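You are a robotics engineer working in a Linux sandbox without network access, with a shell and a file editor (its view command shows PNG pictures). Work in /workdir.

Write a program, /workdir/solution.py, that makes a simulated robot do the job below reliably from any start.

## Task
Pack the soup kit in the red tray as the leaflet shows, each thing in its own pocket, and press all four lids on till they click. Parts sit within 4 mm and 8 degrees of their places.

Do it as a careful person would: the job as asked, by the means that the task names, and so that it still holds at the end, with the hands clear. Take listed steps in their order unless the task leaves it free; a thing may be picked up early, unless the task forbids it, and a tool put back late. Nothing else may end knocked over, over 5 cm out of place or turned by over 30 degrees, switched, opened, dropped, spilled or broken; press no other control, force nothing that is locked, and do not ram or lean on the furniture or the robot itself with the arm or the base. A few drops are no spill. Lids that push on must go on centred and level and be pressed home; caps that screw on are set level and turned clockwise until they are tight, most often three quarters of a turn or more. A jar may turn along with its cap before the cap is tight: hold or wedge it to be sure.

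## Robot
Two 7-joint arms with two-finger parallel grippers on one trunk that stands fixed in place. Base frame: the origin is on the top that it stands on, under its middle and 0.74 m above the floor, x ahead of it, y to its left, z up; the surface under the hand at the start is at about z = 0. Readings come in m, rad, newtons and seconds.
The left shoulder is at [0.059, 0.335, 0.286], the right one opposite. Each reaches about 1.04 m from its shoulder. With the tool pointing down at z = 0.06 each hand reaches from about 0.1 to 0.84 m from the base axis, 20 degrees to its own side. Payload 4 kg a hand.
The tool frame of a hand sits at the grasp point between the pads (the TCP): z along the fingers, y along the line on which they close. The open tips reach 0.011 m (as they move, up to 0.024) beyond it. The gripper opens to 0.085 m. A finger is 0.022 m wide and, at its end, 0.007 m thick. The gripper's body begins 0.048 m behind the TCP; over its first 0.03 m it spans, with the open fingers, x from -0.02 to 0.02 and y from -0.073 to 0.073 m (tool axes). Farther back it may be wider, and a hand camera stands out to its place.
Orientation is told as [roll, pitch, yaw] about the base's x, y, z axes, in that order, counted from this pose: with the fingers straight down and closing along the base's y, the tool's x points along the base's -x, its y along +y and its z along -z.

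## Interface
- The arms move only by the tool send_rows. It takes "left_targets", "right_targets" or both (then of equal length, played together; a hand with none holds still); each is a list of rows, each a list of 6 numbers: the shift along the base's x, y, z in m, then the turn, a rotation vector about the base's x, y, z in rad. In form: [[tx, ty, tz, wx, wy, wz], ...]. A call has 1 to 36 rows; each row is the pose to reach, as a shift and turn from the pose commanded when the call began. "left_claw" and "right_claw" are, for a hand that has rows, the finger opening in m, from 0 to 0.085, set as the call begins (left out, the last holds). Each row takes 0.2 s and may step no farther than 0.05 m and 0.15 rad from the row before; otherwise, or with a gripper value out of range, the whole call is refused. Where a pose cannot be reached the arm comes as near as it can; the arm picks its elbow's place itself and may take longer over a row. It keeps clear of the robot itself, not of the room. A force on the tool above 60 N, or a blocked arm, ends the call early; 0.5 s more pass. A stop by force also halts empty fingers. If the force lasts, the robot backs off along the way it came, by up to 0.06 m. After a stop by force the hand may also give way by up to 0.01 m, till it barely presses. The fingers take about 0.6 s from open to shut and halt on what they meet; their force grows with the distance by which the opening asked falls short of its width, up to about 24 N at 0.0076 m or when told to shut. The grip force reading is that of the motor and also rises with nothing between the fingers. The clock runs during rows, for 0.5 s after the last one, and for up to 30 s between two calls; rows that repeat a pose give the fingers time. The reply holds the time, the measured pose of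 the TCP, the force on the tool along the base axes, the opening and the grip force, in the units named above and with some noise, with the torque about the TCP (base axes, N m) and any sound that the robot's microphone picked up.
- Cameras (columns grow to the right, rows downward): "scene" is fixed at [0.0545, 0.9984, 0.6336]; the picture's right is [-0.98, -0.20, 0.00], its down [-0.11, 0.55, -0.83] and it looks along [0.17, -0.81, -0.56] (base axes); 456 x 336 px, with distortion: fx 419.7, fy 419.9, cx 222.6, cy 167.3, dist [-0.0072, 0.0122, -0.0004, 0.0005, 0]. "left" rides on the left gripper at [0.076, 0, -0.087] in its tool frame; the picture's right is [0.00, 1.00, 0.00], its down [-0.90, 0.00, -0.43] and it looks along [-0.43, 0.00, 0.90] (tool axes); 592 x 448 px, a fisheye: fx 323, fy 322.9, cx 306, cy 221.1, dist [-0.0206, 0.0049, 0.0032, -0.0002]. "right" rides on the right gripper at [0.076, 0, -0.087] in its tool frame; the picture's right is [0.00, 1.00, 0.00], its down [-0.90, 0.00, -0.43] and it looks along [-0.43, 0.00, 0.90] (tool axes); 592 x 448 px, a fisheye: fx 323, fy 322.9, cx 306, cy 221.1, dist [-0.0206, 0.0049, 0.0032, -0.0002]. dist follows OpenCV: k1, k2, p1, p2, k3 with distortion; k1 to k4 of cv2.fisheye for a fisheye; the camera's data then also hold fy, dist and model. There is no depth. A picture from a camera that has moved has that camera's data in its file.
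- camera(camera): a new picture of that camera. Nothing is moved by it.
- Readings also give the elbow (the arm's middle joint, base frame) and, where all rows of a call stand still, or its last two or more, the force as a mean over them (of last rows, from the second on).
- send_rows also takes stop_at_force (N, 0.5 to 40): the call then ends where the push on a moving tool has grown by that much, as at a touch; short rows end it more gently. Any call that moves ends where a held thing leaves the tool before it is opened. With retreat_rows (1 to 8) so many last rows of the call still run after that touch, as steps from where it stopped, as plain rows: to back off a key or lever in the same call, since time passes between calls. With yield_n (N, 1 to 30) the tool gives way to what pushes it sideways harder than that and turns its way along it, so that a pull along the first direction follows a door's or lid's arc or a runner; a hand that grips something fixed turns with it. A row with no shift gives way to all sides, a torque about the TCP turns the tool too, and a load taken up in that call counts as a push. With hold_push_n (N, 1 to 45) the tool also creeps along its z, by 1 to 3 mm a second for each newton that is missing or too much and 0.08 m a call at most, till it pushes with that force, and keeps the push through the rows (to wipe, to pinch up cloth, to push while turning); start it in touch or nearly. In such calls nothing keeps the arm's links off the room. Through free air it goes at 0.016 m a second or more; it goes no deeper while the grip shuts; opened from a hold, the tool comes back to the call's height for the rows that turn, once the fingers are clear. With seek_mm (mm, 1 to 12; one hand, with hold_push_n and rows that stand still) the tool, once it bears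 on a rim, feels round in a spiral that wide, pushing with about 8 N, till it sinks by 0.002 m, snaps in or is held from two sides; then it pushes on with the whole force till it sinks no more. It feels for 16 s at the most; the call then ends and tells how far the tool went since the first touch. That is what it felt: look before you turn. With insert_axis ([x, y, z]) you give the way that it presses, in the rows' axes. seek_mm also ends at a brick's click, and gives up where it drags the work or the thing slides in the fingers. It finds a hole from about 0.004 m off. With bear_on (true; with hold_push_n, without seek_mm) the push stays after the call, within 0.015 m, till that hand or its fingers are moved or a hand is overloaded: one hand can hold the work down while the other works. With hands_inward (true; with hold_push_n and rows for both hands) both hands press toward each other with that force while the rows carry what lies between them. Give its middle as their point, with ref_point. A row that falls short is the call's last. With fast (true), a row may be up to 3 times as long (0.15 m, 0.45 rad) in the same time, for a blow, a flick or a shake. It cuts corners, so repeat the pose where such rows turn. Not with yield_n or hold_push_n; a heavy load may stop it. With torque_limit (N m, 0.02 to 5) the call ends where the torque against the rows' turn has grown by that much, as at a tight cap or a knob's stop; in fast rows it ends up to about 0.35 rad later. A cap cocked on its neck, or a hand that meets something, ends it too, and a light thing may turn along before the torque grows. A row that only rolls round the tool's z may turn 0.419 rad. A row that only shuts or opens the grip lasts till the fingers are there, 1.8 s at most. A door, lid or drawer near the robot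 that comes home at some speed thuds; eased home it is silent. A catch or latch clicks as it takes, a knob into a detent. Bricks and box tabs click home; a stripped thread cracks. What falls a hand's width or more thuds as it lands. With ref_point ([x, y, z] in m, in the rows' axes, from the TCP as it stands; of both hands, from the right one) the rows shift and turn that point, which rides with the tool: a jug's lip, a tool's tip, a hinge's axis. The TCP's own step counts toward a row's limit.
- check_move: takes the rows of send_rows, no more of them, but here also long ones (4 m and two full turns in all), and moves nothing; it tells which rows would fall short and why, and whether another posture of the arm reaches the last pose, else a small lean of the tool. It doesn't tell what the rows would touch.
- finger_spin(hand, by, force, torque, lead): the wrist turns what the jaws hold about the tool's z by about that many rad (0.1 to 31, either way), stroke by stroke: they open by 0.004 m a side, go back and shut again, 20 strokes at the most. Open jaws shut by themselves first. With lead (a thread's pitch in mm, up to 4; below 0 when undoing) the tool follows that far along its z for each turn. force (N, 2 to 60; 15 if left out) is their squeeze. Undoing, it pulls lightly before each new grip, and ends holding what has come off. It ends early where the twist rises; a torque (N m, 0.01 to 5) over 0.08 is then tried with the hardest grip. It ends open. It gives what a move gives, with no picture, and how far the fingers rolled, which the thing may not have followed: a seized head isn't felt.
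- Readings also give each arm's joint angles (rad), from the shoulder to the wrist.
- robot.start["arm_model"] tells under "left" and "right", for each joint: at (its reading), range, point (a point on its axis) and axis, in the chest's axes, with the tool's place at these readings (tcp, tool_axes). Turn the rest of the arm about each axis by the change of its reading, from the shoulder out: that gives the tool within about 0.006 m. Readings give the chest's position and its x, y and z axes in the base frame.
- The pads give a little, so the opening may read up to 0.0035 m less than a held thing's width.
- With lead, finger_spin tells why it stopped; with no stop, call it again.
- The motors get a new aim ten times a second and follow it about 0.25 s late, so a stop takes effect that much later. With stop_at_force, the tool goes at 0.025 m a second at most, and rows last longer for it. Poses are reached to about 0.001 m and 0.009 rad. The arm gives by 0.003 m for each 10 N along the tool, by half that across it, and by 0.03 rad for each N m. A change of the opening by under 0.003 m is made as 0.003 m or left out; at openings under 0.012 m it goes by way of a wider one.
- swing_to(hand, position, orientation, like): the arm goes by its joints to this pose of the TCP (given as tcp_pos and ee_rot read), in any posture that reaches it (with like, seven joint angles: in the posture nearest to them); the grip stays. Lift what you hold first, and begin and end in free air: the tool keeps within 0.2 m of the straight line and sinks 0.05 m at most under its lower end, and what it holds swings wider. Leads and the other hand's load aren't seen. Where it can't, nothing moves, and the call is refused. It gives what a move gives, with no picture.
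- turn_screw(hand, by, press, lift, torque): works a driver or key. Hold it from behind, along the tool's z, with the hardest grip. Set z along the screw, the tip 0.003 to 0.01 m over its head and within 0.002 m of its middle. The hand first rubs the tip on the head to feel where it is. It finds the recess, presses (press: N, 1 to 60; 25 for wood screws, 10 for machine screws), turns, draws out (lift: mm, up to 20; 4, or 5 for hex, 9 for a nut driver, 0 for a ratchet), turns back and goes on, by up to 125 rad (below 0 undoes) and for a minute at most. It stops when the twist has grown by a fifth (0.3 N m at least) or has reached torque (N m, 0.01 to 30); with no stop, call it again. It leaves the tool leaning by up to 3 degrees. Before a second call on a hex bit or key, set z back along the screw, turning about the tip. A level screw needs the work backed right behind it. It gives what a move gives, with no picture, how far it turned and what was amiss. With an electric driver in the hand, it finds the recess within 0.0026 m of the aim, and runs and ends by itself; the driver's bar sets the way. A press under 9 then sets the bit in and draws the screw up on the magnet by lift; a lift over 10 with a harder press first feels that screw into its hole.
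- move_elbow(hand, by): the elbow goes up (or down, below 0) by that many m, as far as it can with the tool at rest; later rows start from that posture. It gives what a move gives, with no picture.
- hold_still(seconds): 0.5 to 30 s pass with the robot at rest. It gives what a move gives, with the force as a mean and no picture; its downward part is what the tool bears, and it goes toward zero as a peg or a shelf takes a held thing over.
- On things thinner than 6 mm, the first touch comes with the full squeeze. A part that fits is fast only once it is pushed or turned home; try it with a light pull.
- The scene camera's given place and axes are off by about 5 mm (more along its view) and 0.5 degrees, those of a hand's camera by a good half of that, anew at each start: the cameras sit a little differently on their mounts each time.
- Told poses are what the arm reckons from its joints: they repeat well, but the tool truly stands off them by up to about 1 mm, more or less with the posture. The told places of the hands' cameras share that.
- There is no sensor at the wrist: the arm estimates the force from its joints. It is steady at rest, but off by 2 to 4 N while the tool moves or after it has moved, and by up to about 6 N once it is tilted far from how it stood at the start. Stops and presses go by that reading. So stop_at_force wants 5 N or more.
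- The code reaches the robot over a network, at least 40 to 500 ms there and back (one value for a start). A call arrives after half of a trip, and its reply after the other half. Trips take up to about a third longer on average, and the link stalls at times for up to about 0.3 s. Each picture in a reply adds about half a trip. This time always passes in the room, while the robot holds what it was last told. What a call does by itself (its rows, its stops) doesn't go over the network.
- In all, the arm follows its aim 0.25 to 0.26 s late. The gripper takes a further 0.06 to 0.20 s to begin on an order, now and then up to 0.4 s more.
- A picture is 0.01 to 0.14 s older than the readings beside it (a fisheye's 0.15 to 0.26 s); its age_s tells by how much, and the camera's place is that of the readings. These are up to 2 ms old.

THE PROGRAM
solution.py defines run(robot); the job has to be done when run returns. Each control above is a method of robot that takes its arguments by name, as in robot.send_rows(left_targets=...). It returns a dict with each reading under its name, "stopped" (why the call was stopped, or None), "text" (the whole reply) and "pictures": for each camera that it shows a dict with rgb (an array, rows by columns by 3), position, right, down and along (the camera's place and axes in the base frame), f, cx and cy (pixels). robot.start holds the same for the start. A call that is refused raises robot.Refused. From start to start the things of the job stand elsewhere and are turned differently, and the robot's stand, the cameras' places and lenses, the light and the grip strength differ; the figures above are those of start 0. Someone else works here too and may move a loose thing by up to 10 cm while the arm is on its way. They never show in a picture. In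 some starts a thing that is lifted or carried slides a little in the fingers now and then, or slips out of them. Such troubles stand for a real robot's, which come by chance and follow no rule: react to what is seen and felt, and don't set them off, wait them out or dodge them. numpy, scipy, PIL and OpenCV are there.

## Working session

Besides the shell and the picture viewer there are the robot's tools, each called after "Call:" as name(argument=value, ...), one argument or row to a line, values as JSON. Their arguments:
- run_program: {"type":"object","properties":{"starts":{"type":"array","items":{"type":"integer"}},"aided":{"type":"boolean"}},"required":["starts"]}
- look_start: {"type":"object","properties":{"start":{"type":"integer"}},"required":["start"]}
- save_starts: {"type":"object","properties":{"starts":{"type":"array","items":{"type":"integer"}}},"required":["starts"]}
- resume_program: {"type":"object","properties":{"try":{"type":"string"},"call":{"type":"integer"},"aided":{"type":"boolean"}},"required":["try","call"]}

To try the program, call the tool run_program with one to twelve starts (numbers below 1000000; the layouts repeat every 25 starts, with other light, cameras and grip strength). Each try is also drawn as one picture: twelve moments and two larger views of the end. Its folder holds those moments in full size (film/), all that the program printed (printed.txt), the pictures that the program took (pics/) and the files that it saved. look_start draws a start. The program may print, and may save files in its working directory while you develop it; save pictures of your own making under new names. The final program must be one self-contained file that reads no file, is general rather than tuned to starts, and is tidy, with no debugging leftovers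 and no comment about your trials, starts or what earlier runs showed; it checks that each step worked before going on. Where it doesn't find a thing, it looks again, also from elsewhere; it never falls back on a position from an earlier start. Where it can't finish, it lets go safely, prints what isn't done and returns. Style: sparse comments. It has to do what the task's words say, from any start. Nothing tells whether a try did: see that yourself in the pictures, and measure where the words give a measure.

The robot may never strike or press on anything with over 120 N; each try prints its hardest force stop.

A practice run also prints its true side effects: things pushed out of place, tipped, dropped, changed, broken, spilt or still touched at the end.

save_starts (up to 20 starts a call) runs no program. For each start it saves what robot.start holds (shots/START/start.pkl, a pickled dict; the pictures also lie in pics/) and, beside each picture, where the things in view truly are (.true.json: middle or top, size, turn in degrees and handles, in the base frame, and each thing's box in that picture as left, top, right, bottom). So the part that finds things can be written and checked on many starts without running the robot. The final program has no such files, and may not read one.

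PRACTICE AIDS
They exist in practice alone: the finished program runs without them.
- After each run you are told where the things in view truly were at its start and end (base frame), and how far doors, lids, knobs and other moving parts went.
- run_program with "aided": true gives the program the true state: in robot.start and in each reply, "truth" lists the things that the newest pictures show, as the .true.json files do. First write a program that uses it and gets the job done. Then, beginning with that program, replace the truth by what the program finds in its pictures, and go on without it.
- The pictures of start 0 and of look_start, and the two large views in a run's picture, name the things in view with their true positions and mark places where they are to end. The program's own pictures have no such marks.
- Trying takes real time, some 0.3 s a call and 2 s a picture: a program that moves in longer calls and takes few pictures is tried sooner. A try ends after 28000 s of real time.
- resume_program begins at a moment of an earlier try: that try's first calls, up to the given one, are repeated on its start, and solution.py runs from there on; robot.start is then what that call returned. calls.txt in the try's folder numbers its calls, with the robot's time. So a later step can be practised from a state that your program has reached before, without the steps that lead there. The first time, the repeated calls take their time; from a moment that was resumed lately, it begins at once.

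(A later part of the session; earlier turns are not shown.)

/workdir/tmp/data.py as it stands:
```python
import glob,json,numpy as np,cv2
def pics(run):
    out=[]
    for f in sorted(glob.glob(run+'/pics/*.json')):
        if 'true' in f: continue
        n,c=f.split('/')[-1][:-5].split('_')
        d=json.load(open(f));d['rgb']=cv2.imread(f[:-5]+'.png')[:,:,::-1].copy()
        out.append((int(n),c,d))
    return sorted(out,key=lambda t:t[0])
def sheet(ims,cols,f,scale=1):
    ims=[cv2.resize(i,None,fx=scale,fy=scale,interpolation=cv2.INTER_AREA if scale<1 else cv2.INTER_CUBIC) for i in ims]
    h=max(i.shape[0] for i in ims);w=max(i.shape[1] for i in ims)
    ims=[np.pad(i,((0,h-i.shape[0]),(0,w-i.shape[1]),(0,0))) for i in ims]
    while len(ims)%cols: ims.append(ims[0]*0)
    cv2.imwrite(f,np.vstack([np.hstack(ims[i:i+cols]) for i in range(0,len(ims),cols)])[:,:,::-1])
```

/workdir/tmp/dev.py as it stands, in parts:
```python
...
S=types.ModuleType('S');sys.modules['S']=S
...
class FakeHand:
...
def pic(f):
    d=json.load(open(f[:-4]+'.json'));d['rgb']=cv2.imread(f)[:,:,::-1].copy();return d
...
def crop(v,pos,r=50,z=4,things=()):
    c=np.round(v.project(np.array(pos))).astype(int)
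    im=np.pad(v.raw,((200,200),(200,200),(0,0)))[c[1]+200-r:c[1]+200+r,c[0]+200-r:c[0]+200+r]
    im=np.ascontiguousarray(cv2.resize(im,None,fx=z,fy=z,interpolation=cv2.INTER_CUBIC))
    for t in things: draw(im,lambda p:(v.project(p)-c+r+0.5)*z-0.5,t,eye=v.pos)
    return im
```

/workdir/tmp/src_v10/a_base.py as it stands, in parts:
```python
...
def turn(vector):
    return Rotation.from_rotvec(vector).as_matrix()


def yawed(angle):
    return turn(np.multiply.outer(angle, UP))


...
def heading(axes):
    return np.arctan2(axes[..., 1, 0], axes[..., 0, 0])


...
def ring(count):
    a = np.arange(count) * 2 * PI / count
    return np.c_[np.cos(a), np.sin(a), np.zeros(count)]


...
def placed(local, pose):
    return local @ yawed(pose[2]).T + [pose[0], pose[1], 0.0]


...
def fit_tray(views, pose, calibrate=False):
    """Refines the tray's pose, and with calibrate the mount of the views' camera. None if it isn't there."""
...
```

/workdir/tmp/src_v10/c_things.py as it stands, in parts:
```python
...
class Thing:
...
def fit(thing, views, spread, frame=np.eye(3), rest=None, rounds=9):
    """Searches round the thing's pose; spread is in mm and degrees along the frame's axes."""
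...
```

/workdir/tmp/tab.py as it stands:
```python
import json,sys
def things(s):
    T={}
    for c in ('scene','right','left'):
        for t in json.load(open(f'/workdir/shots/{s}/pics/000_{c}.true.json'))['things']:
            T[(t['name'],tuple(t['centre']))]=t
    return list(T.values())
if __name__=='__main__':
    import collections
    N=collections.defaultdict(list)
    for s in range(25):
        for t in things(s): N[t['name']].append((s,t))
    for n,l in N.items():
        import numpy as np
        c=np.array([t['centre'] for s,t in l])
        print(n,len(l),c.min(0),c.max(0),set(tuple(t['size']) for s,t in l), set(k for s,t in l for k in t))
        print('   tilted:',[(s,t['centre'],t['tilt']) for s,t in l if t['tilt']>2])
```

View /workdir/tmp/crop2.png

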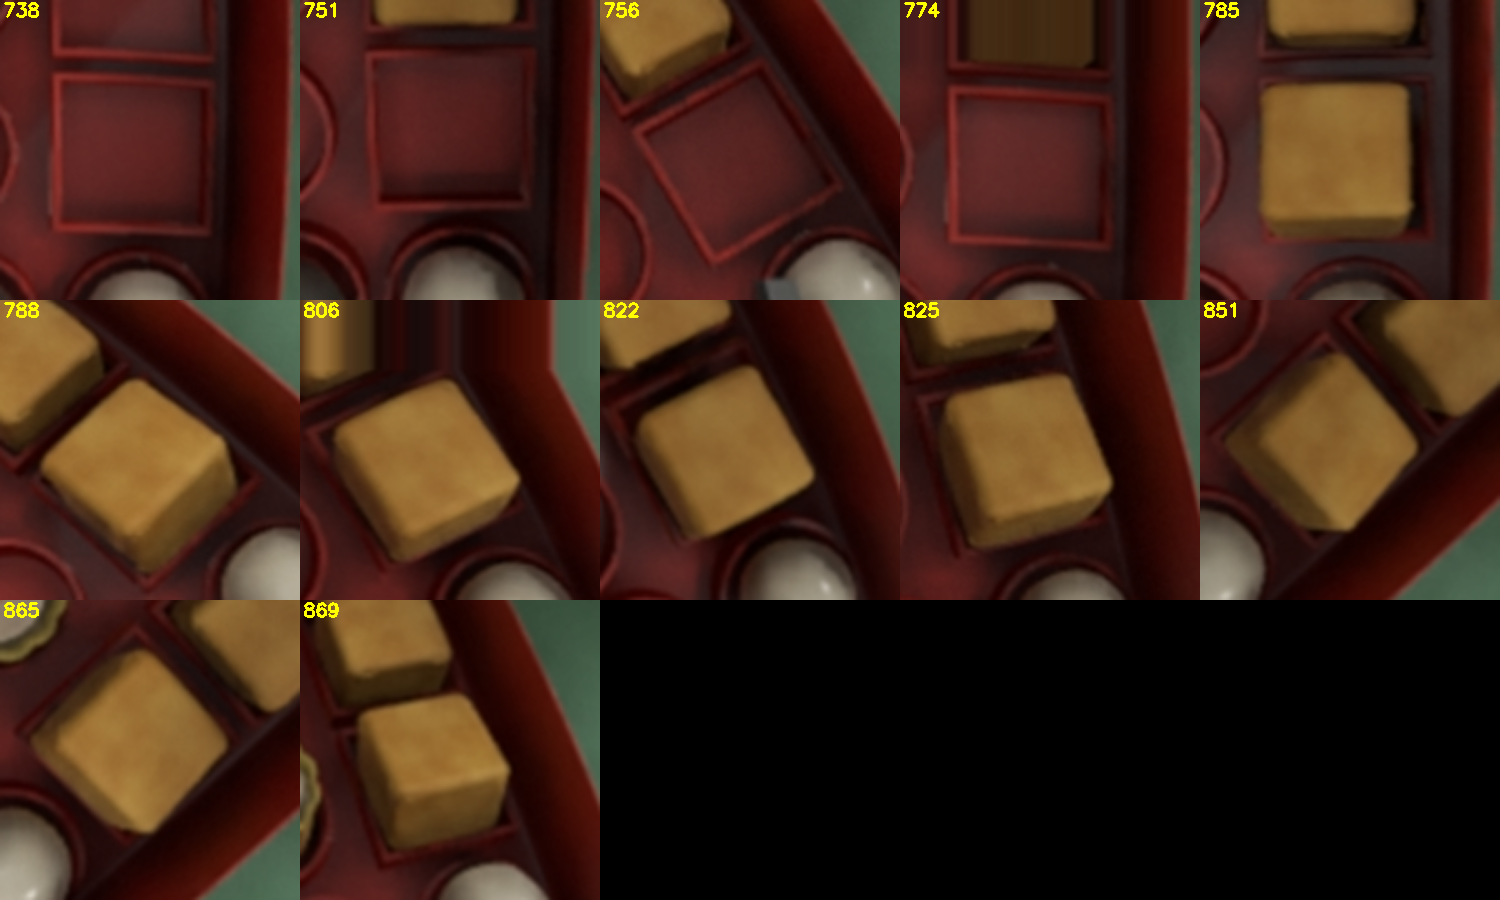

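```bash
cd /workdir && cat tmp/dbg.py; ls tmp/*.py
```

```text
# ---- dev logging
import time as _time, traceback as _tb, pickle as _pk
_L = open("log.txt", "w")
_S = {"t": 0, "n": 0, "truth": {}, "depth": 0}
np.set_printoptions(precision=1, suppress=True, linewidth=200)
def _log(*a):
    print("%4d %6.1f" % (_S["n"], _S["t"]), " " * _S["depth"], *a, file=_L, flush=True)
def _fmt(x):
    if isinstance(x, Thing): return "<%s %s tilt %.0f yaw %.0f s%.2f>" % (x.kind.name, x.pos * 1000, np.degrees(x.tilt), np.degrees(heading(x.axes)), x.score)
    if isinstance(x, Grasp): return "<%s off %s pitch %.0f>" % (x.hand.name, x.offset * 1000, np.degrees(slant(x.axes)))
    if isinstance(x, Hand): return x.name
    if isinstance(x, View): return "view"
    if isinstance(x, np.ndarray) and x.shape == (3, 3): return "ax(yaw %.0f slant %.0f)" % (np.degrees(heading(x @ DOWN_TOOL)), np.degrees(slant(x)))
    if isinstance(x, np.ndarray): return str(x * 1000) if x.size < 8 else "arr"
    if isinstance(x, (list, tuple)): return "[" + ", ".join(map(_fmt, x[:4])) + ("..." if len(x) > 4 else "") + "]"
    if isinstance(x, float): return "%.4f" % x
    return str(x)
def _wrap(owner, name, after=None):
    f = owner[name] if isinstance(owner, dict) else getattr(owner, name)
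    def g(*a, **k):
        args = a if isinstance(owner, dict) else a[1:]
        if not after: _log(name, *map(_fmt, args))
        _S["depth"] += 1; c = _time.process_time()
        try: r = f(*a, **k)
        finally: _S["depth"] -= 1
        if after: _log(name, after(r, *a), "cpu %.1f" % (_time.process_time() - c) if _time.process_time() - c > 2 else "")
        return r
    owner.__setitem__(name, g) if isinstance(owner, dict) else setattr(owner, name, g)
def _state(h): return "at %s %s F %s open %.1f/%.1fN" % (h.pos * 1000, _fmt(h.axes), h.force, h.opening * 1000, h.pinch)
for _n in "survey transfer pick set_aside put_in press_on let_go inspect inspect_all recover use turn_over drag".split():
    _wrap(Packer, _n)
for _n in "plan bring".split():
    _wrap(Packer, _n, lambda r, *a: _fmt(r))
_wrap(Packer, "check_stance", lambda r, s, t: "%s %s az %.0f" % (r, _fmt(t), np.degrees(np.arctan2(t.axes[1, 2], t.axes[0, 2]))) + _tilt(t))
def _tilt(t):
    o = [o for o in _S.get("all") or [] if length(np.array(o["centre"]) - t.pos) < 0.01]
    return " TRUE TILT %s" % o[0]["tilt"] if o else ""
_stance0 = stance
def stance(ball, views):
    _log("BALL", ball.kind.name, ball.pos.round(5).tolist(), "views", len(views))
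    return _stance0(ball, views)
_wrap(Packer, "locate", lambda r, s, t, *a: _fmt(t) + _true(t))
_wrap(Packer, "check_pocket", lambda r, s, *a: _fmt(r) + _tilt(r))
_wrap(Packer, "track_tray", lambda r, s, *a: "%.1f %.1f %.2f" % (s.world.tray[0] * 1000, s.world.tray[1] * 1000, np.degrees(s.world.tray[2])))
_wrap(Hand, "lower", lambda r, s, p, *a: "%s to %s %s" % (r, p * 1000, _state(s)))
_wrap(Hand, "grip", lambda r, s, o: "%.1f -> %s" % (o * 1000, _state(s)))
_wrap(Hand, "settle", lambda r, s, p, *a: "err %s" % ((s.pos - p) * 1000))
_route0 = plan_route
def plan_route(world, hand, pos, axes, load):
    r = _route0(world, hand, pos, axes, load)
    pts = np.vstack([fingers(float(hand.opening))[::4], load])
    c = [pose_cost(world, hand, *p, pts) for a, b in zip(r, r[1:-1]) for p in zip(*hand.way(a, b, 0.04, 0.3))]
    if max(c[:-1], default=0) > 8: _log("ROUTE cost", np.round(c, 1), _state(hand), "to", pos * 1000, _fmt(axes))
    return r
_fit0 = fit
def fit(thing, views, *a, **k):
    r = _fit0(thing, views, *a, **k)
    import sys
    who = sys._getframe(1).f_code.co_name
    if who not in ("judge", "find_mat") and sys._getframe(2).f_code.co_name != "check_stance": _log("fit in", who, _fmt(r), "moved", (r.pos - thing.pos) * 1000, "colour %.2f" % colour_miss(r, views), _true(r))
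    return r
def _true(t):
    T = [(length(np.array(p) - t.pos), n, p) for n, p in _S["truth"].values()]
    if not T: return ""
    d, n, p = min(T)
    return " | true %s %s" % (n, (np.array(p) - t.pos) * 1000) if d < 0.03 else ""
_detect0 = World.detect
def _detect(self, *a):
    r = _detect0(self, *a)
    if a[1] is not AREA:
        if r: _log("  strays", *map(_fmt, r))
        return r
    _log("  found", len(self.loose + r), "of", len(a[2]) + 1, " ".join("%s(%d,%d,%d)%s%.2f" % ("".join(w[:2] for w in t.kind.name.split()), *t.pos * 1000, "t%d " % np.degrees(t.tilt) if t.tilt > .05 else "", t.score) for t in self.loose + r))
    import pickle
    pickle.dump(dict(tray=self.tray, mat=self.mat, cloth=self.cloth, packed=self.packed, leaf=(self.leaflet.pos, self.leaflet.axes), loose=[(t.kind.name, t.pos, t.axes) for t in self.loose + r]), open("world%d.pkl" % _S["n"], "wb"))
    return r
World.detect = _detect
class _Robot:
    def __init__(s, r): s.r = r; s.start = r.start; s.Refused = r.Refused
    def __getattr__(s, name):
        def call(**k):
            _S["n"] += 1
            try: rep = getattr(s.r, name)(**k)
            except s.Refused as e:
                _log("REFUSED", name, e); raise
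            _S["t"] = rep.get("t", _S["t"])
            if rep.get("truth") and name == "camera":
                _S["all"] = [{k: o.get(k) for k in ("name", "centre", "yaw", "tilt")} for o in rep["truth"]]
                _S["truth"] = {i: (o["name"], o.get("centre")) for i, o in enumerate(rep["truth"]) if isinstance(o, dict) and (o.get("centre"))}
            g = _P[0].held if _P else None
            if g and rep.get("truth") and name == "send_rows":
                n_ = g.hand.name; ax = Rotation.from_euler("xyz", rep[n_ + "_ee_rot"]).as_matrix() @ DOWN_TOOL
                c = np.array(rep[n_ + "_tcp_pos"]) + ax @ g.offset
                o = min(rep["truth"], key=lambda o: length(np.array(o["centre"]) - c)); d = (np.array(o["centre"]) - c) @ ax * 1000
                if length(d) < 20 and length(d - _S.get("slide", 0 * d)) > 2: _log("SLIDE", o["name"], d, "tilt", o["tilt"]); _S["slide"] = d
            if not g: _S.pop("slide", None)
            if rep.get("stopped") and "as much as was asked" not in rep["stopped"]: _log("STOPPED", rep["stopped"])
            if rep.get("heard"): _log("HEARD", rep["heard"])
            extra = [l for l in rep["text"].splitlines() if l.strip() and not l.startswith(("t:", "left_", "right_", "chest")) and "joints allow" not in l]
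            if extra and name not in ("camera", "move_elbow"): print(_S["n"], name, extra, file=_X, flush=True)
            return rep
        return call
_X = open("texts.txt", "w")
import json as _json
_V = open("views.jsonl", "w")
_look0 = Hand.look
def _look(h, *a):
    v = _look0(h, *a)
    print(_json.dumps(dict(n=_S["n"], hand=h.name, pos=h.pos.tolist(), axes=h.axes.tolist(), opening=float(h.opening), gain=h.gain.tolist(), mount=h.mount.tolist(), truth=_S.get("all"),
          held=_P[0].held and [_P[0].held.kind.name, _P[0].held.offset.tolist(), _P[0].held.axes.tolist()])), file=_V, flush=True)
    g = _P[0].held
    if g and _S["truth"]:
        c = h.pos + h.axes @ g.offset
        d, n, p = min((length(np.array(p) - c), n, p) for n, p in _S["truth"].values())
        if d < 0.02: _log("held", n, "true offset in tool", (np.array(p) - c) @ h.axes * 1000, "open %.1f" % (h.opening * 1000))
    return v
Hand.look = _look
_P = []
_init0 = Packer.__init__
def _init(s, r):
    _init0(s, r); _P.append(s)
    if "_resume" in globals(): _resume(s)
Packer.__init__ = _init
_print0 = print
_run0 = run
def run(robot):
    globals()["print"] = lambda *a, **k: _print0(*a, **k) if "file" in k else (_print0(_S["n"], *a), _log("PRINT", *a))
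    try: _run0(_Robot(robot))
    except Exception:
        _log(_tb.format_exc()); _print0(_tb.format_exc()[-600:])
    _print0("calls", _S["n"], "t", _S["t"], "cpu %.0f" % _time.process_time())
tmp/_S.py
tmp/a.py
tmp/b.py
tmp/b1.py
tmp/b10.py
tmp/b2.py
tmp/b3.py
tmp/b4.py
tmp/b5.py
tmp/b6.py
tmp/b7.py
tmp/b8.py
tmp/b9.py
tmp/ba.py
tmp/c.py
tmp/cam.py
tmp/cov.py
tmp/crop385.py
tmp/data.py
tmp/dbg.py
tmp/det.py
tmp/dev.py
tmp/drops.py
tmp/du.py
tmp/du2.py
tmp/du3.py
tmp/e1.py
tmp/e2.py
tmp/e3.py
tmp/e4.py
tmp/e5.py
tmp/e6.py
tmp/ed.py
tmp/g1.py
tmp/g2.py
tmp/g3.py
tmp/g4.py
tmp/g5.py
tmp/g6.py
tmp/g7.py
tmp/g8.py
tmp/gs.py
tmp/gx1.py
tmp/gx2.py
tmp/gx3.py
tmp/gx_head.py
tmp/gxs.py
tmp/gxt.py
tmp/gxu.py
tmp/ho.py
tmp/last.py
tmp/lib0.py
tmp/lib1.py
tmp/lidstat.py
tmp/mem.py
tmp/mk.py
tmp/mkworlds.py
tmp/mont.py
tmp/mont2.py
tmp/off.py
tmp/pc.py
tmp/plan.py
tmp/plan2.py
tmp/plan3.py
tmp/probe.py
tmp/q.py
tmp/q2.py
tmp/q3.py
tmp/q4.py
tmp/r1.py
tmp/r10.py
tmp/r2.py
tmp/r3.py
tmp/r4.py
tmp/r5.py
tmp/r6.py
tmp/r7.py
tmp/r8.py
tmp/r9.py
tmp/redo.py
tmp/show.py
tmp/show2.py
tmp/show3.py
tmp/show4.py
tmp/sil.py
tmp/sil2.py
tmp/sil3.py
tmp/sil4.py
tmp/sil5.py
tmp/t1.py
tmp/t2.py
tmp/t3.py
tmp/t4.py
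tmp/t5.py
tmp/t6.py
tmp/t7.py
tmp/tab.py
tmp/tr.py
```

```bash
cd /workdir && cat > tmp/cp.py <<'E'
import re,glob,sys,numpy as np,collections
R=collections.defaultdict(list)
for f in sorted(glob.glob('runs/0[56]*/log.txt')):
    L=[l for l in open(f) if 'fit in check_pocket' in l]
    for a,b in zip(L[::2],L[1::2]):
        m=[re.search(r'<([a-z ]+) \[(.*?)\] tilt (\d+) yaw (\S+) s(\S+)> moved \[(.*?)\]',l) for l in (a,b)]
        if not all(m): continue
        mv=[np.array(x.group(6).split(),float) for x in m]
        R[m[0].group(1)].append((float(m[0].group(5)),float(m[1].group(5)),int(m[1].group(3)),mv[1][2],*mv[0][:2],f.split('/')[1],a.split()[0]))
for k,v in R.items():
    a=np.array([x[:6] for x in v])
    print(k,len(v))
    for name,c in (('flat',a[:,0]),('gain',a[:,1]-a[:,0]),('tilt',a[:,2]),('dz',a[:,3]),('dx',a[:,4]),('dy',a[:,5])):
        print('   ',name,np.percentile(c,[0,1,10,50,90,99,100]).round(2))
    if k in('tofu','dumpling'):
        for x in sorted(v,key=lambda x:-x[2])[:8]: print('      ',x)
E
python3 tmp/cp.py; cat tmp/redo.py | head -60
```

```text
white pot 50
    flat [0.77 0.77 0.79 0.83 0.87 0.88 0.88]
    gain [-0.02 -0.01  0.01  0.02  0.05  0.07  0.07]
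    tilt [ 2.  2.  2.  4.  9. 11. 11.]
    dz [-1.7  -1.21 -0.3   0.3   1.1   1.45  1.6 ]
    dx [-1.2  -1.15 -0.71  0.    0.7   1.05  1.1 ]
    dy [-1.3 -1.2 -0.8  0.   0.8  1.1  1.2]
yellow pot 49
    flat [0.79 0.8  0.83 0.86 0.88 0.88 0.88]
    gain [0.01 0.01 0.01 0.02 0.03 0.06 0.06]
    tilt [ 2.  2.  3.  3.  4. 11. 11.]
    dz [-1.   -0.86 -0.3   0.5   1.3   1.76  1.9 ]
    dx [-1.   -0.95 -0.52  0.    1.    1.25  1.3 ]
    dy [-1.   -0.95 -0.62  0.2   0.82  1.    1.  ]
blue pot 45
    flat [0.81 0.81 0.84 0.87 0.89 0.9  0.91]
    gain [0.   0.   0.   0.01 0.05 0.08 0.08]
    tilt [ 0.    0.44  1.    6.   11.   11.   11.  ]
    dz [-1.2  -1.07 -0.56  0.1   0.66  0.96  1.  ]
    dx [-1.1  -1.06 -0.9  -0.3   0.32  0.96  1.  ]
    dy [-0.8  -0.8  -0.66  0.2   0.9   1.    1.  ]
white ball 225
    flat [0.76 0.77 0.79 0.81 0.84 0.85 0.86]
    gain [0.   0.   0.   0.   0.01 0.02 0.03]
    tilt [0. 0. 0. 0. 0. 0. 0.]
    dz [-1.3  -0.98 -0.4   0.7   3.5   5.03  6.5 ]
    dx [-1.9  -1.18 -0.5   0.3   1.1   1.68  3.3 ]
    dy [-2.2  -2.   -1.   -0.2   0.96  1.93  2.2 ]
black ball 219
    flat [0.62 0.66 0.69 0.73 0.76 0.78 0.79]
    gain [0.   0.   0.   0.   0.01 0.03 0.05]
    tilt [0. 0. 0. 0. 0. 0. 0.]
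    dz [-6.2  -5.24 -1.8  -0.2   1.6   3.95  7.7 ]
    dx [-2.6  -2.2  -1.3   0.    1.1   2.16  2.2 ]
    dy [-2.3  -2.18 -1.12 -0.1   1.1   1.8   2.4 ]
tofu 142
    flat [0.66 0.67 0.69 0.73 0.76 0.78 0.78]
    gain [0.   0.   0.   0.01 0.05 0.08 0.08]
    tilt [0.   0.   1.   2.5  6.9  7.59 8.  ]
    dz [-3.1  -2.82 -1.7  -0.8   0.29  1.02  1.5 ]
    dx [-1.2  -1.12 -0.2   1.    1.9   2.3   2.3 ]
    dy [-1.  -1.  -0.6  0.1  1.1  1.8  2.2]
       (0.68, 0.74, 8, np.float64(-0.8), np.float64(1.4), np.float64(0.8), '059_start208', '1006')
       (0.75, 0.8, 8, np.float64(-2.1), np.float64(1.5), np.float64(0.4), '061_start203', '1136')
       (0.73, 0.81, 7, np.float64(-3.1), np.float64(1.3), np.float64(0.6), '059_start203', '1022')
       (0.71, 0.76, 7, np.float64(-1.2), np.float64(1.6), np.float64(-0.5), '062_start260', '1347')
       (0.71, 0.73, 7, np.float64(-0.9), np.float64(1.9), np.float64(0.3), '062_start271', '767')
       (0.69, 0.74, 7, np.float64(-0.3), np.float64(0.9), np.float64(-0.3), '062_start272', '1315')
       (0.69, 0.76, 7, np.float64(0.1), np.float64(0.8), np.float64(-0.1), '064_start280', '1122')
       (0.69, 0.74, 7, np.float64(0.3), np.float64(0.5), np.float64(-0.1), '064_start281', '1199')
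dumpling 141
    flat [0.67 0.67 0.71 0.73 0.74 0.75 0.75]
    gain [-0.01  0.    0.    0.01  0.02  0.03  0.05]
    tilt [0.  0.  1.  2.  3.  5.6 6. ]
    dz [-3.4  -2.44 -1.1   0.    1.1   1.96  2.2 ]
    dx [-2.3  -1.48 -1.    0.    0.9   1.7   1.9 ]
    dy [-1.2  -1.02 -0.5   0.2   1.    1.46  1.7 ]
       (0.67, 0.72, 6, np.float64(-0.2), np.float64(-0.6), np.float64(0.9), '065_start302', '944')
       (0.73, 0.74, 6, np.float64(0.8), np.float64(0.3), np.float64(0.2), '065_start323', '1387')
       (0.69, 0.72, 5, np.float64(-0.8), np.float64(-0.0), np.float64(0.6), '065_start311', '753')
       (0.71, 0.72, 5, np.float64(0.7), np.float64(1.4), np.float64(0.5), '065_start323', '1427')
       (0.67, 0.7, 5, np.float64(-3.4), np.float64(0.7), np.float64(1.0), '069_start344', '1274')
       (0.7, 0.72, 4, np.float64(1.6), np.float64(0.3), np.float64(-0.4), '059_start211', '1463')
       (0.71, 0.72, 4, np.float64(1.3), np.float64(0.0), np.float64(1.0), '059_start215', '814')
       (0.72, 0.73, 4, np.float64(1.6), np.float64(-0.4), np.float64(0.6), '064_start275', '934')
lime 71
    flat [0.82 0.83 0.83 0.85 0.86 0.86 0.86]
    gain [0.   0.   0.   0.   0.01 0.01 0.01]
    tilt [0. 0. 0. 0. 0. 0. 0.]
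    dz [-0.7  -0.63 -0.2   0.4   1.4   2.59  2.8 ]
    dx [-1.4  -1.26 -0.9  -0.2   0.5   1.76  1.9 ]
    dy [-1.2  -1.13 -0.4   0.7   1.3   1.83  1.9 ]
egg 71
    flat [0.59 0.6  0.63 0.66 0.68 0.7  0.71]
    gain [-0.01 -0.    0.    0.    0.01  0.01  0.01]
    tilt [0. 0. 0. 0. 0. 0. 0.]
    dz [-2.1  -1.96 -1.    0.    0.8   1.97  2.6 ]
    dx [-1.7  -1.56 -1.3  -0.4   0.9   1.19  1.4 ]
    dy [-2.7  -2.63 -0.9   0.4   1.5   3.66  3.8 ]
# re-run the survey of a run offline: python3 redo.py run [call of the world]
from q import *
import re,time
def resurvey(run,n=None):
    R=Run(run);ws=sorted(int(re.findall(r'world(\d+)',f)[0]) for f in glob.glob(run+'/world*.pkl'));n=n or ws[0]
    old=load_world(run+'/world%d.pkl'%n)
    st=max(int(l.split()[0]) for l in open(run+'/log.txt') if re.match(r'\s*\d+\s+\S+\s+survey',l) and int(l.split()[0])<n)
    R.tray=old.tray;V=[R.view(k) for k in R.meta if st<=k<=n]
    w=S.World(V,old.tray,old.packed);w.loose=w.find_handle(V,S.AREA)
    w.loose+=w.detect(V,S.AREA,[S.POCKETS[i][0] for i in range(18) if i not in old.packed],w.lumps(V))
    return old,w,V
if __name__=='__main__':
  for a in sys.argv[1:]:
    run,_,n=a.partition(':');t0=time.time()
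    old,w,V=resurvey('/workdir/runs/'+run,int(n) if n else None)
    ch=[]
    for t in w.loose:
        o=min(old.of(t.kind),key=lambda o:S.length(o.pos-t.pos),default=None)
        if o is None or S.length(o.pos-t.pos)>0.003 or abs(o.tilt-t.tilt)>0.15: ch.append((t.kind.name,(t.pos*1000).round().tolist(),round(np.degrees(t.tilt)),round(t.score,2)))
    print(a,len(old.loose),len(w.loose),'min',{k.name:round(float(min(t.score for t in w.of(k))),2) for k in (S.WHITE_POT,S.YELLOW_POT,S.BLUE_POT,S.TOFU,S.DUMPLING) if w.of(k)},'changed',ch,'%.0fs'%(time.time()-t0),flush=True)
```

```bash
cd /workdir && cat tmp/q.py; grep -h -A12 "put_in 13" runs/069_start335/log.txt | head -40; grep -h -B14 "put_in 13" runs/069_start335/log.txt | head -40;  grep -h -A14 "put_in 12" runs/069_start335/log.txt | head -40
```

```text
from dev import *
import pickle
def load_world(f):
    d=pickle.load(open(f,'rb'));w=S.World.__new__(S.World)
    K={k.name:k for k in list(KN.values())+[S.HANDLE]}
    w.loose=[S.Thing(K[n],p,a) for n,p,a in d['loose']];w.strays=[];w.packed=set(d['packed']);w.set_tray(d['tray']);w.mat=d['mat'];w.cloth=d['cloth'];w.leaflet=S.Thing(S.LEAFLET,*d['leaf'])
    return w
class H(S.Hand):
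    def __init__(s,n,pos=None,axes=None,opening=0.04):
        s.name=n;s.side=1 if n=='left' else -1;s.shoulder=S.SHOULDER*[1,s.side,1]
        s.pos,s.axes=S.PARKED[n] if pos is None else (np.array(pos),np.array(axes));s.opening=opening
if __name__=='__main__':
    w=load_world('/workdir/runs/045_start9/world84.pkl');R=Run('/workdir/runs/045_start9');m=R.meta[115]
    h=H('left',m['pos'],m['axes'],m['opening'])
    print(w.leaflet.pos,w.leaflet.axes)
    egg=w.of(S.EGG)[0]
    pose=S.plan_look(w,h,egg.pos,S.unit(S.UP+1.15*S.ring(6)[0]),h.axes,S.NOTHING)
    route=S.plan_route(w,h,*pose,S.NOTHING)
    a=(h.pos,h.axes)
    for b in route:
        print('stop',b[0],'slant',np.degrees(S.slant(b[1])),'z',b[1][:,2])
        for p,ax in zip(*h.way(a,b,0.035)):
            body=p+S.BODY@ax.T
            print('   ',p,ax[:,2],'room %.3f'%w.to_fixtures(body).min(),'cost %.1f'%S.pose_cost(w,h,p,ax,S.fingers(0.035)),h.posture(p,ax))
        a=b
 833 1517.1   put_in 13
 836 1522.2    fit in check_hold <tofu [353.1  74.7  88.8] tilt 0 yaw -90 s0.68> moved [ 0.  0. -0.] colour 0.11 
 836 1522.2    track_tray 382.5 172.8 -0.03 
 843 1529.9     settle err [-0.7 -0.2 -0.1] 
 843 1529.9    bring [[337.  130.5  56.6], ax(yaw -90 slant 18)] 
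 845 1536.9    lower True to [337.  130.5  66.6] at [337.  130.2  66.3] ax(yaw -90 slant 19) F [-0.1  0.4  0.2] open 28.1/0.9N 
 845 1536.9    settle err [-0.  -0.3 -0.3] 
 846 1539.1    lower True to [337.  130.5  56.6] at [337.  130.   56.7] ax(yaw -90 slant 18) F [-0.2 -0.4  1.1] open 28.1/1.4N 
 846 1539.1    let_go
 847 1541.1     grip 33.0 -> at [337.1 130.   56.7] ax(yaw -90 slant 19) F [0.2 0.  0.2] open 32.7/0.0N 
 848 1543.5    inspect 13
 854 1549.3     track_tray 382.7 172.7 0.06 
 854 1549.3      fit in check_pocket <tofu [326.  130.3  25. ] tilt 0 yaw 89 s0.75> moved [ 1.3 -0.3  0. ] colour 0.02 
 817 1479.8  transfer 13
 817 1479.8   plan [<left off [ 0.  0. 28.] pitch 0>, [[389.7 404.9  50. ], ax(yaw -100 slant 0)], True] 
 817 1479.8   use left
 818 1495.7   grip 42.0 -> at [317.6 385.7 216.9] ax(yaw -90 slant 14) F [ 1.1  1.5 -1.6] open 42.4/0.0N 
 821 1498.2   locate <tofu [389.3 404.8  22. ] tilt 0 yaw -9 s0.84> 
 821 1498.2   plan [<left off [ 0.  0. 28.] pitch 0>, [[389.3 404.8  50. ], ax(yaw -99 slant 0)], True] 
 821 1498.2   pick <tofu [389.3 404.8  22. ] tilt 0 yaw -9 s0.84> <left off [ 0.  0. 28.] pitch 0> [389.3 404.8  50. ] ax(yaw -99 slant 0)
 822 1500.3    grip 42.0 -> at [376.8 329.6 104.6] ax(yaw -100 slant 0) F [-0.1 -0.1 -0.9] open 42.4/0.0N 
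 825 1503.8    settle err [-0.3  0.1 -0. ] 
 827 1504.6    fit in confirm <tofu [389.4 404.9  22. ] tilt 0 yaw -9 s0.80> moved [0.1 0.  0. ] colour 0.05 
 828 1509.2    lower True to [389.3 404.8  50. ] at [389.4 404.4  49.7] ax(yaw -99 slant 0) F [ 0.3 -0.2 -0.6] open 42.4/0.0N 
 828 1509.2    settle err [ 0.1 -0.4 -0.3] 
 829 1511.2    grip 30.5 -> at [389.4 404.4  49.8] ax(yaw -99 slant 0) F [ 0.2 -0.2 -0.5] open 30.5/0.0N 
 830 1512.9    grip 28.3 -> at [389.4 404.4  49.9] ax(yaw -99 slant 0) F [ 0.3 -0.1  0. ] open 28.1/1.2N 
 833 1517.1   put_in 13
 705 1272.2   put_in 12
 708 1275.4    fit in check_hold <tofu [353.4 206.3  88.4] tilt 0 yaw 90 s0.58> moved [0. 0. 0.] colour 0.27 
 708 1275.4    track_tray 382.8 172.0 -0.03 
 709 1277.6     settle err [ 0.1 -0.   0.5] 
 709 1277.6    bring [[337.5  88.   57.3], ax(yaw 90 slant 18)] 
 711 1284.7    lower True to [337.5  88.   67.3] at [338.2  88.4  67.1] ax(yaw 90 slant 19) F [0.  1.3 0.8] open 28.1/0.6N 
 717 1290.7    settle err [0.  0.2 0.1] 
 718 1292.9    lower True to [337.5  88.   57.3] at [337.7  88.   56.9] ax(yaw 90 slant 19) F [ 0.6  1.7 -2.3] open 28.1/1.5N 
 718 1292.9    let_go
 719 1294.7     grip 33.0 -> at [337.7  88.   57. ] ax(yaw 90 slant 19) F [ 0.5  1.6 -2.2] open 32.7/0.2N 
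 720 1297.1    inspect 12
 726 1303.4     track_tray 382.5 172.3 0.03 
 726 1303.4      fit in check_pocket <tofu [326.7  88.   25. ] tilt 0 yaw 90 s0.77> moved [ 2.1 -0.2  0. ] colour 0.05 
 726 1303.4      fit in check_pocket <tofu [326.6  87.8  24.3] tilt 1 yaw 90 s0.77> moved [-0.1 -0.2 -0.7] colour 0.06 
 726 1303.4     check_pocket <tofu [326.7  88.   25. ] tilt 0 yaw 90 s0.77> 
```

```bash
cd /workdir && cat tmp/dev.py; ls runs/071_start385/pics/*.png | sed 's/.*\///' | sort -n | awk -F_ '$1>700 && $1<800' | tr '\n' ' '; ls runs/071_start385/pics/*.png | sed 's/.*\///' | sort -n | head -45 | tr '\n' ' '
```

```text
import sys,glob,types,numpy as np,cv2
sys.path.insert(0,'/workdir/tmp')
from data import pics,sheet
from tab import things as truth
def source(): return ''.join(open(f).read()+'\n\n' for f in sorted(glob.glob('/workdir/src/[a-y]_*.py'))).rstrip()+'\n'
S=types.ModuleType('S');sys.modules['S']=S
open('/workdir/tmp/_S.py','w').write(source())
exec(compile(source(),'/workdir/tmp/_S.py','exec'),S.__dict__)
CAMAX=np.array([[0,1,0],[-0.9028,0,-0.43],[-0.43,0,0.9028]])
class FakeHand:
    def __init__(s,n): s.name=n;s.mount=np.zeros(7);s.gain=np.ones(3);s.opening=0.085
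    def view(s,d,opening=0.085):
        A=np.array([d['right'],d['down'],d['along']]);s.axes=A.T@CAMAX;s.pos=np.array(d['position'])-s.axes@S.CAMERA_AT;s.opening=opening
        return S.View(d,s,None)
RUNS={int(r.split('start')[1]):r for r in glob.glob('/workdir/runs/00[78]_start*')}
def survey(s):
    H={n:FakeHand(n) for n in ('left','right')}
    V=[H[c].view(d) for n,c,d in pics(RUNS[s]) if n]
    t0=S.find_tray(V)
    T=[]
    for n,idx in (('right',(2,3,4,5,6)),('left',(10,11,12,13))):
        T.append(S.fit_tray([V[i] for i in idx],t0,True))
    for v in V: v.mount(v.hand.mount)
    return V,H,t0,T
def u8(a): return np.clip(a,0,255).astype('u1')
def top(a): return np.ascontiguousarray(a[::-1,::-1])
RUNS2={int(r.split('start')[1]):r for r in glob.glob('/workdir/runs/015_start*')}
def views(run):
    H={n:FakeHand(n) for n in ('left','right')}
    return [H[c].view(d) for n,c,d in pics(run) if n],H
KN={'black soup ball':'BLACK_BALL','white fish ball':'WHITE_BALL','small lime':'LIME','braised quail egg':'EGG','fried tofu piece':'TOFU','dumpling':'DUMPLING','white seasoning pot':'WHITE_POT','yellow seasoning pot':'YELLOW_POT','blue seasoning pot':'BLUE_POT','pot lid':'POT_LID'}
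KN={k:getattr(S,v) for k,v in KN.items()}
np.set_printoptions(precision=2,suppress=True,linewidth=200)
def survey2(s):
    V,H=views(RUNS2[s]);t0=S.find_tray(V[:7])
    T=[S.fit_tray([V[i] for i in idx],t0,True) for idx in (range(7,15),range(15,23))]
    for v in V: v.mount(v.hand.mount)
    return V,H,t0,T
def anysurvey(s): return survey2(s) if s in RUNS2 else survey(s)
def draw(im,proj,th,col=(255,255,0),eye=None):
    p,t,w=S.outline(th.kind,th.pos[None],th.axes[None],th.pos+S.UP*5 if eye is None else eye)
    for u in proj(p[0][w[0]>0]): cv2.circle(im,tuple(np.round(u).astype(int)),0,col,-1)
def topview(V,things,f=2,G=None):
    G=G or S.Grid((0.02,-0.42),(0.65,0.68),0.002/f)
    rgb,seen=G.mosaic(V,0.02);im=top(u8(rgb))
    pr=lambda p:(np.array(im.shape[:2])-1-(p[...,:2]-G.lo)/G.step)[...,::-1]
    for t in things:
        draw(im,pr,t);cv2.putText(im,'%s %.2f %d'%(''.join(w[:2] for w in t.kind.name.split()),t.score,np.degrees(t.tilt)),tuple((pr(t.pos)+[-30,-25]).astype(int)),0,.4,(0,0,255))
    return im
import json,os,pickle
def shots(run):
    """call number -> picture file"""
    f=sorted((p for p in glob.glob(run+'/pics/*.png') if not os.path.basename(p).startswith('000')),key=lambda p:int(os.path.basename(p).split('_')[0]))
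    calls=[int(l.split()[0]) for l in open(run+'/calls.txt') if l.split()[-1]=='camera']
    return dict(zip(calls[-len(f):],f))
def pic(f):
    d=json.load(open(f[:-4]+'.json'));d['rgb']=cv2.imread(f)[:,:,::-1].copy();return d
class Run:
    def __init__(s,run):
        s.run=run if '/' in str(run) else glob.glob('/workdir/runs/%03d_*'%int(run))[0]
        s.f=shots(s.run);s.H={n:FakeHand(n) for n in ('left','right')};s.meta={}
        if os.path.exists(s.run+'/views.jsonl'):
            s.meta={m['n']:m for m in map(json.loads,open(s.run+'/views.jsonl'))}
            s.f=dict(zip(s.meta,list(s.f.values())[-len(s.meta):]))
            for m in s.meta.values(): s.H[m['hand']].mount=np.array(m['mount'])
            if not s.H['right'].mount.any():
                V=[s.view(n) for n in list(s.meta)[:16]];S.fit_tray(V[8:16],S.find_tray(V[:8]),True)
        else:
            c=list(s.f);V=[s.view(n) for n in c[:27]];t0=S.find_tray(V[:7])
            for a in (V[7:15],V[15:23]): s.tray=S.fit_tray(a,t0,True)
    def view(s,n,opening=0.085):
        f=s.f[n];h=s.H[f.split('_')[-1][:-4]];d=pic(f)
        if n in s.meta:
            m=s.meta[n];h.pos,h.axes,h.opening,h.gain=np.array(m['pos']),np.array(m['axes']),m['opening'],np.array(m['gain']);v=S.View(d,h,getattr(s,"tray",None))
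            v.truth=m.get('truth')
        else: v=h.view(d,opening)
        v.raw=d['rgb'];return v
def crop(v,pos,r=50,z=4,things=()):
    c=np.round(v.project(np.array(pos))).astype(int)
    im=np.pad(v.raw,((200,200),(200,200),(0,0)))[c[1]+200-r:c[1]+200+r,c[0]+200-r:c[0]+200+r]
    im=np.ascontiguousarray(cv2.resize(im,None,fx=z,fy=z,interpolation=cv2.INTER_CUBIC))
    for t in things: draw(im,lambda p:(v.project(p)-c+r+0.5)*z-0.5,t,eye=v.pos)
    return im
712_left.png 715_left.png 719_left.png 729_left.png 738_left.png 751_left.png 756_left.png 760_left.png 764_left.png 774_left.png 785_left.png 788_left.png 792_left.png 796_left.png 000_left.png 000_right.png 000_scene.png 006_left.png 010_right.png 013_right.png 017_right.png 021_right.png 025_right.png 029_right.png 032_right.png 036_right.png 039_right.png 043_right.png 046_right.png 050_right.png 053_right.png 057_right.png 060_right.png 065_left.png 069_left.png 073_left.png 076_left.png 080_left.png 083_left.png 087_left.png 090_left.png 094_left.png 097_left.png 101_left.png 104_left.png 113_right.png 116_right.png 123_right.png 130_right.png 138_right.png 148_right.png 152_right.png 160_right.png 163_right.png 166_right.png 173_right.png 182_right.png 196_right.png 199_right.png 
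```

```bash
cd /workdir/tmp && cat > u1.py <<'E'
from dev import *
run='/workdir/runs/071_start385'
def F(n): return glob.glob(run+'/pics/%03d_*.png'%n)[0]
h=FakeHand('left')
V=[h.view(pic(F(n))) for n in (65,69,73,76,80,83,87,90)]
tray=S.fit_tray(V,np.array([0.382,0.172,0]),True);print(tray*1000,h.mount*1000)
def view(n,o):
    d=pic(F(n));v=h.view(d,o);v.tray=tray;v.raw=d['rgb'];return v
ims=[]
v=view(760,.042);t=S.fit(S.Thing(S.TOFU,np.array([.391,.404,.022]),S.yawed(np.radians(-99))),[v],(3,3,0,0,0,5));print('locate',t.pos*1000,np.degrees(S.heading(t.axes)),t.score);ims.append(crop(v,t.pos,60,3,[t]))
v=view(764,.042);t=S.fit(t,[v],(3,3,0,0,0,5));print('confirm',t.pos*1000,np.degrees(S.heading(t.axes)),t.score,'hand',h.pos*1000,np.degrees(S.heading(h.axes@S.DOWN_TOOL)));ims.append(crop(v,t.pos,90,2,[t]))
for n in (738,774):
    v=view(n,.028);e=S.Thing(S.TOFU,h.pos+h.axes@[0,0,.028],h.axes@S.DOWN_TOOL)
    for sp in ((0,0,3,0,0,0),(3,0,3,0,0,0),(3,0,3,0,8,0)):
        t=S.fit(e,[v],sp,frame=h.axes);print(n,sp,(t.pos-e.pos)@h.axes*1000,np.degrees(S.Rotation.from_matrix(t.axes@e.axes.T).as_rotvec()@h.axes),t.score)
    ims.append(crop(v,t.pos,90,2,[t]))
V=[view(n,.033) for n in (785,788)]
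tr=S.fit_tray(V,tray);print(tr*1000)
seat=S.Thing(S.TOFU,S.placed(np.array([-.058,-.042,.025]),tr),S.yawed(tr[2]+np.pi/2))
flat=S.fit(seat,V,(2,2,0,0,0,3));free=S.fit(flat,V,(1.5,1.5,3,5,5,3));wide=S.fit(flat,V,(2,2,3,9,9,3))
for t in flat,free,wide: print((t.pos-seat.pos)*1000,np.degrees(t.tilt),t.axes[:,2],t.score)
for t in flat,wide: ims+=[crop(v,t.pos,60,3,[t]) for v in V]
cv2.imwrite('crop.png',np.vstack([np.hstack(ims[:4]),np.hstack(ims[4:])])[...,::-1])
E
python3 u1.py
```

```text
[382.27 172.59   2.49] [ 0.61  0.88 -5.12  0.14 -0.55 -6.53 16.5 ]
locate [390.66 404.9   22.  ] -99.42024849086734 0.8374716466694834
confirm [390.69 405.1   22.  ] -99.05384468856735 0.7975619364296652 hand [389.81 405.23  83.53] 80.5398624718768
738 (0, 0, 3, 0, 0, 0) [-0.   -0.   -0.15] [ 0. -0. -0.] 0.6032264418679096
738 (3, 0, 3, 0, 0, 0) [-1.04  0.    1.42] [ 0. -0. -0.] 0.6358363460335353
738 (3, 0, 3, 0, 8, 0) [-1.28  0.    1.84] [-0.    5.87  0.  ] 0.647347466698697
774 (0, 0, 3, 0, 0, 0) [-0.   -0.   -0.52] [ 0.  0. -0.] 0.7001261298864885
774 (3, 0, 3, 0, 0, 0) [-1.4  -0.    1.21] [ 0.  0. -0.] 0.7170492784429451
774 (3, 0, 3, 0, 8, 0) [-1.12 -0.    0.39] [-0.   -3.81 -0.  ] 0.7412594854759968
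[383.62 173.03   3.04]
[ 1.5 -1.6  0. ] 0.0 [0. 0. 1.] 0.6632466920412045
[ 1.28 -0.76 -0.02] 6.606197038095586 [ 0.04 -0.11  0.99] 0.7349106757040441
[ 1.3  -0.79 -0.07] 6.875056122835956 [ 0.04 -0.11  0.99] 0.734663914977096
```

View /workdir/tmp/crop.png

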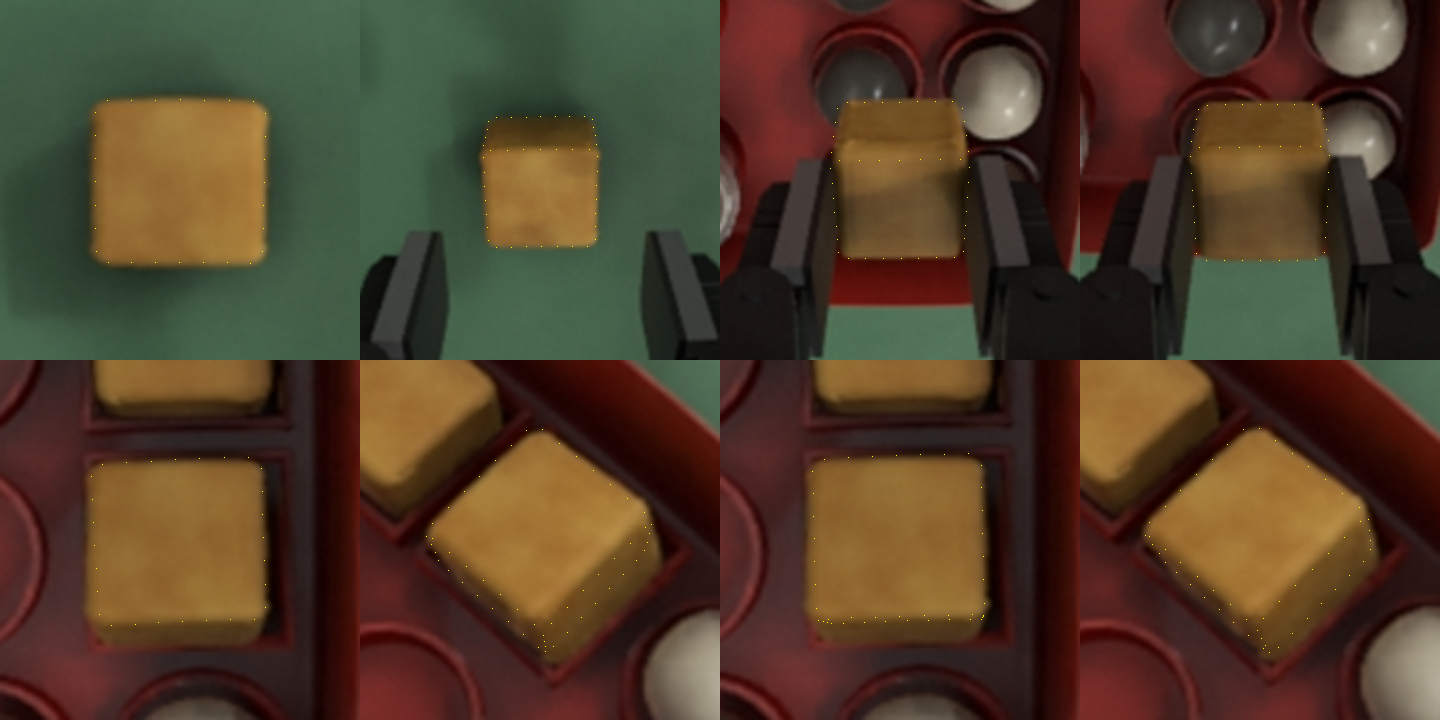

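```bash
cd /workdir/tmp && cat >> u1.py <<'E'
for n in (738,751,756,774,785,788,806,822,825):
    v=view(n,.028);x=S.fit_tray([v],tr);print(n,x*1000,'hand',h.pos*1000, (S.placed(np.array([-.058,-.042,.025]),x)*1000) if x is not None else None)
for k,side in enumerate(S.ring(4)@seat.axes.T):
    R=S.turn(0.26*np.cross(side,S.UP))
    g=S.Thing(S.TOFU,seat.pos+0.004*S.UP,R@seat.axes)
    t=S.fit(g,V,(2,2,0.5,1,1,3));print(side,(t.pos-seat.pos)*1000,np.degrees(t.tilt),t.score)
    t=S.fit(t,V,(1,1,1,3,3,2));print('    ',(t.pos-seat.pos)*1000,np.degrees(t.tilt),t.score)
E
python3 u1.py | tail -17; cd ..; for f in runs/069_*/log.txt runs/064_*/log.txt; do grep -h "check_pocket <tofu" $f | grep -v "fit in" >/dev/null; grep -h "fit in check_pocket <tofu" $f | awk 'NR%2==1' | head -2 | sed 's/.*moved//' | tr '\n' ' '; echo; done
```

```text
738 [383.01 173.11   1.88] hand [353.15 207.23 117.67] [325.09 131.    25.  ]
751 [382.98 172.3    2.58] hand [324.01 165.02 106.85] [325.09 130.15  25.  ]
756 [383.18 172.97   2.39] hand [368.99 165.5   87.8 ] [325.28 130.83  25.  ]
774 [383.11 174.66   1.65] hand [352.96 228.55 116.17] [325.18 132.57  25.  ]
785 [383.82 173.47  -0.44] hand [323.8  208.01 107.63] [325.81 131.5   25.  ]
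788 [383.55 172.98   3.85] hand [395.2  202.89  87.98] [325.71 130.76  25.  ]
806 [383.59 173.07   2.96] hand [415.13 197.04 111.54] [325.72 130.89  25.  ]
822 [383.52 172.58   4.22] hand [409.18 155.24 109.45] [325.69 130.33  25.  ]
825 [383.74 173.25   3.98] hand [397.   184.73  87.81] [325.9  131.02  25.  ]
[-0.  1.  0.] [2.15 0.71 3.68] 14.590849591497175 0.7323349539585003
     [2.23 0.67 3.02] 14.099842854366702 0.7365021853766399
[-1. -0.  0.] [-0.07 -1.66  3.61] 12.406953955614565 0.6349694864822427
     [ 1.02 -0.97  2.1 ] 5.612357983637288 0.7183701507778834
[ 0. -1.  0.] [ 1.74 -2.    3.67] 14.115455517898662 0.5972363138353121
     [ 0.79 -1.81  2.  ] 12.171773776248687 0.6623516269214922
[1. 0. 0.] [ 3.57 -0.8   2.99] 11.789407734422252 0.5749321558012344
     [ 1.68 -0.47  2.07] 4.88733769832395 0.7088332479423647
 [1.  1.2 0. ] colour 0.04   [-0.7  1.5  0. ] colour 0.03  
 [2.1 0.1 0. ] colour 0.07   [2.  0.6 0. ] colour 0.04  
 [ 2.1 -0.2  0. ] colour 0.05   [ 1.3 -0.3  0. ] colour 0.02  
 [ 0.4 -0.4  0. ] colour 0.04   [0.2 0.1 0. ] colour 0.03  
 [ 0.3 -0.5  0. ] colour 0.03   [-0.9  1.3  0. ] colour 0.03  
 [ 0.6 -0.1  0. ] colour 0.03   [-1.   1.4  0. ] colour 0.02  
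 [ 1.7 -0.1  0. ] colour 0.04   [1.6 0.2 0. ] colour 0.03  
 [2.1 1.3 0. ] colour 0.03   [ 1.2 -0.5  0. ] colour 0.03  
 [0.4 1.1 0. ] colour 0.04  | true fried tofu piece [0.3 0.2 0. ]  [-0.2  1.4  0. ] colour 0.03  | true fried tofu piece [0.2 0.  0. ] 
 [2.3 0.4 0. ] colour 0.03  | true fried tofu piece [-0.8  0.4  0. ]  [2.3 1.2 0. ] colour 0.02  | true fried tofu piece [-0.1  0.6  0. ] 

 [ 1.1 -0.1  0. ] colour 0.02  | true fried tofu piece [-0.4 -0.2  0. ]  [1.5 0.3 0. ] colour 0.02  | true fried tofu piece [-0.2 -0.9  0. ] 
 [-1.  -0.8  0. ] colour 0.08  | true fried tofu piece [ 1. -1.  0.]  [0.9 0.3 0. ] colour 0.03  | true fried tofu piece [ 0.5 -0.   0. ] 
 [1.5 0.7 0. ] colour 0.03  | true fried tofu piece [-1.3 -1.5  0. ]  [1.8 0.2 0. ] colour 0.02  | true fried tofu piece [-0.7 -1.1  0. ] 
 [ 0.8 -0.4  0. ] colour 0.03  | true fried tofu piece [ 0.7 -0.5  0. ]  [ 0.8 -0.3  0. ] colour 0.02  | true fried tofu piece [0.9 0.1 0. ] 
 [ 1.8 -0.   0. ] colour 0.02  | true fried tofu piece [0.2 0.8 0. ]  [ 1.5 -0.2  0. ] colour 0.02  | true fried tofu piece [-0.4  0.5  0. ] 
```

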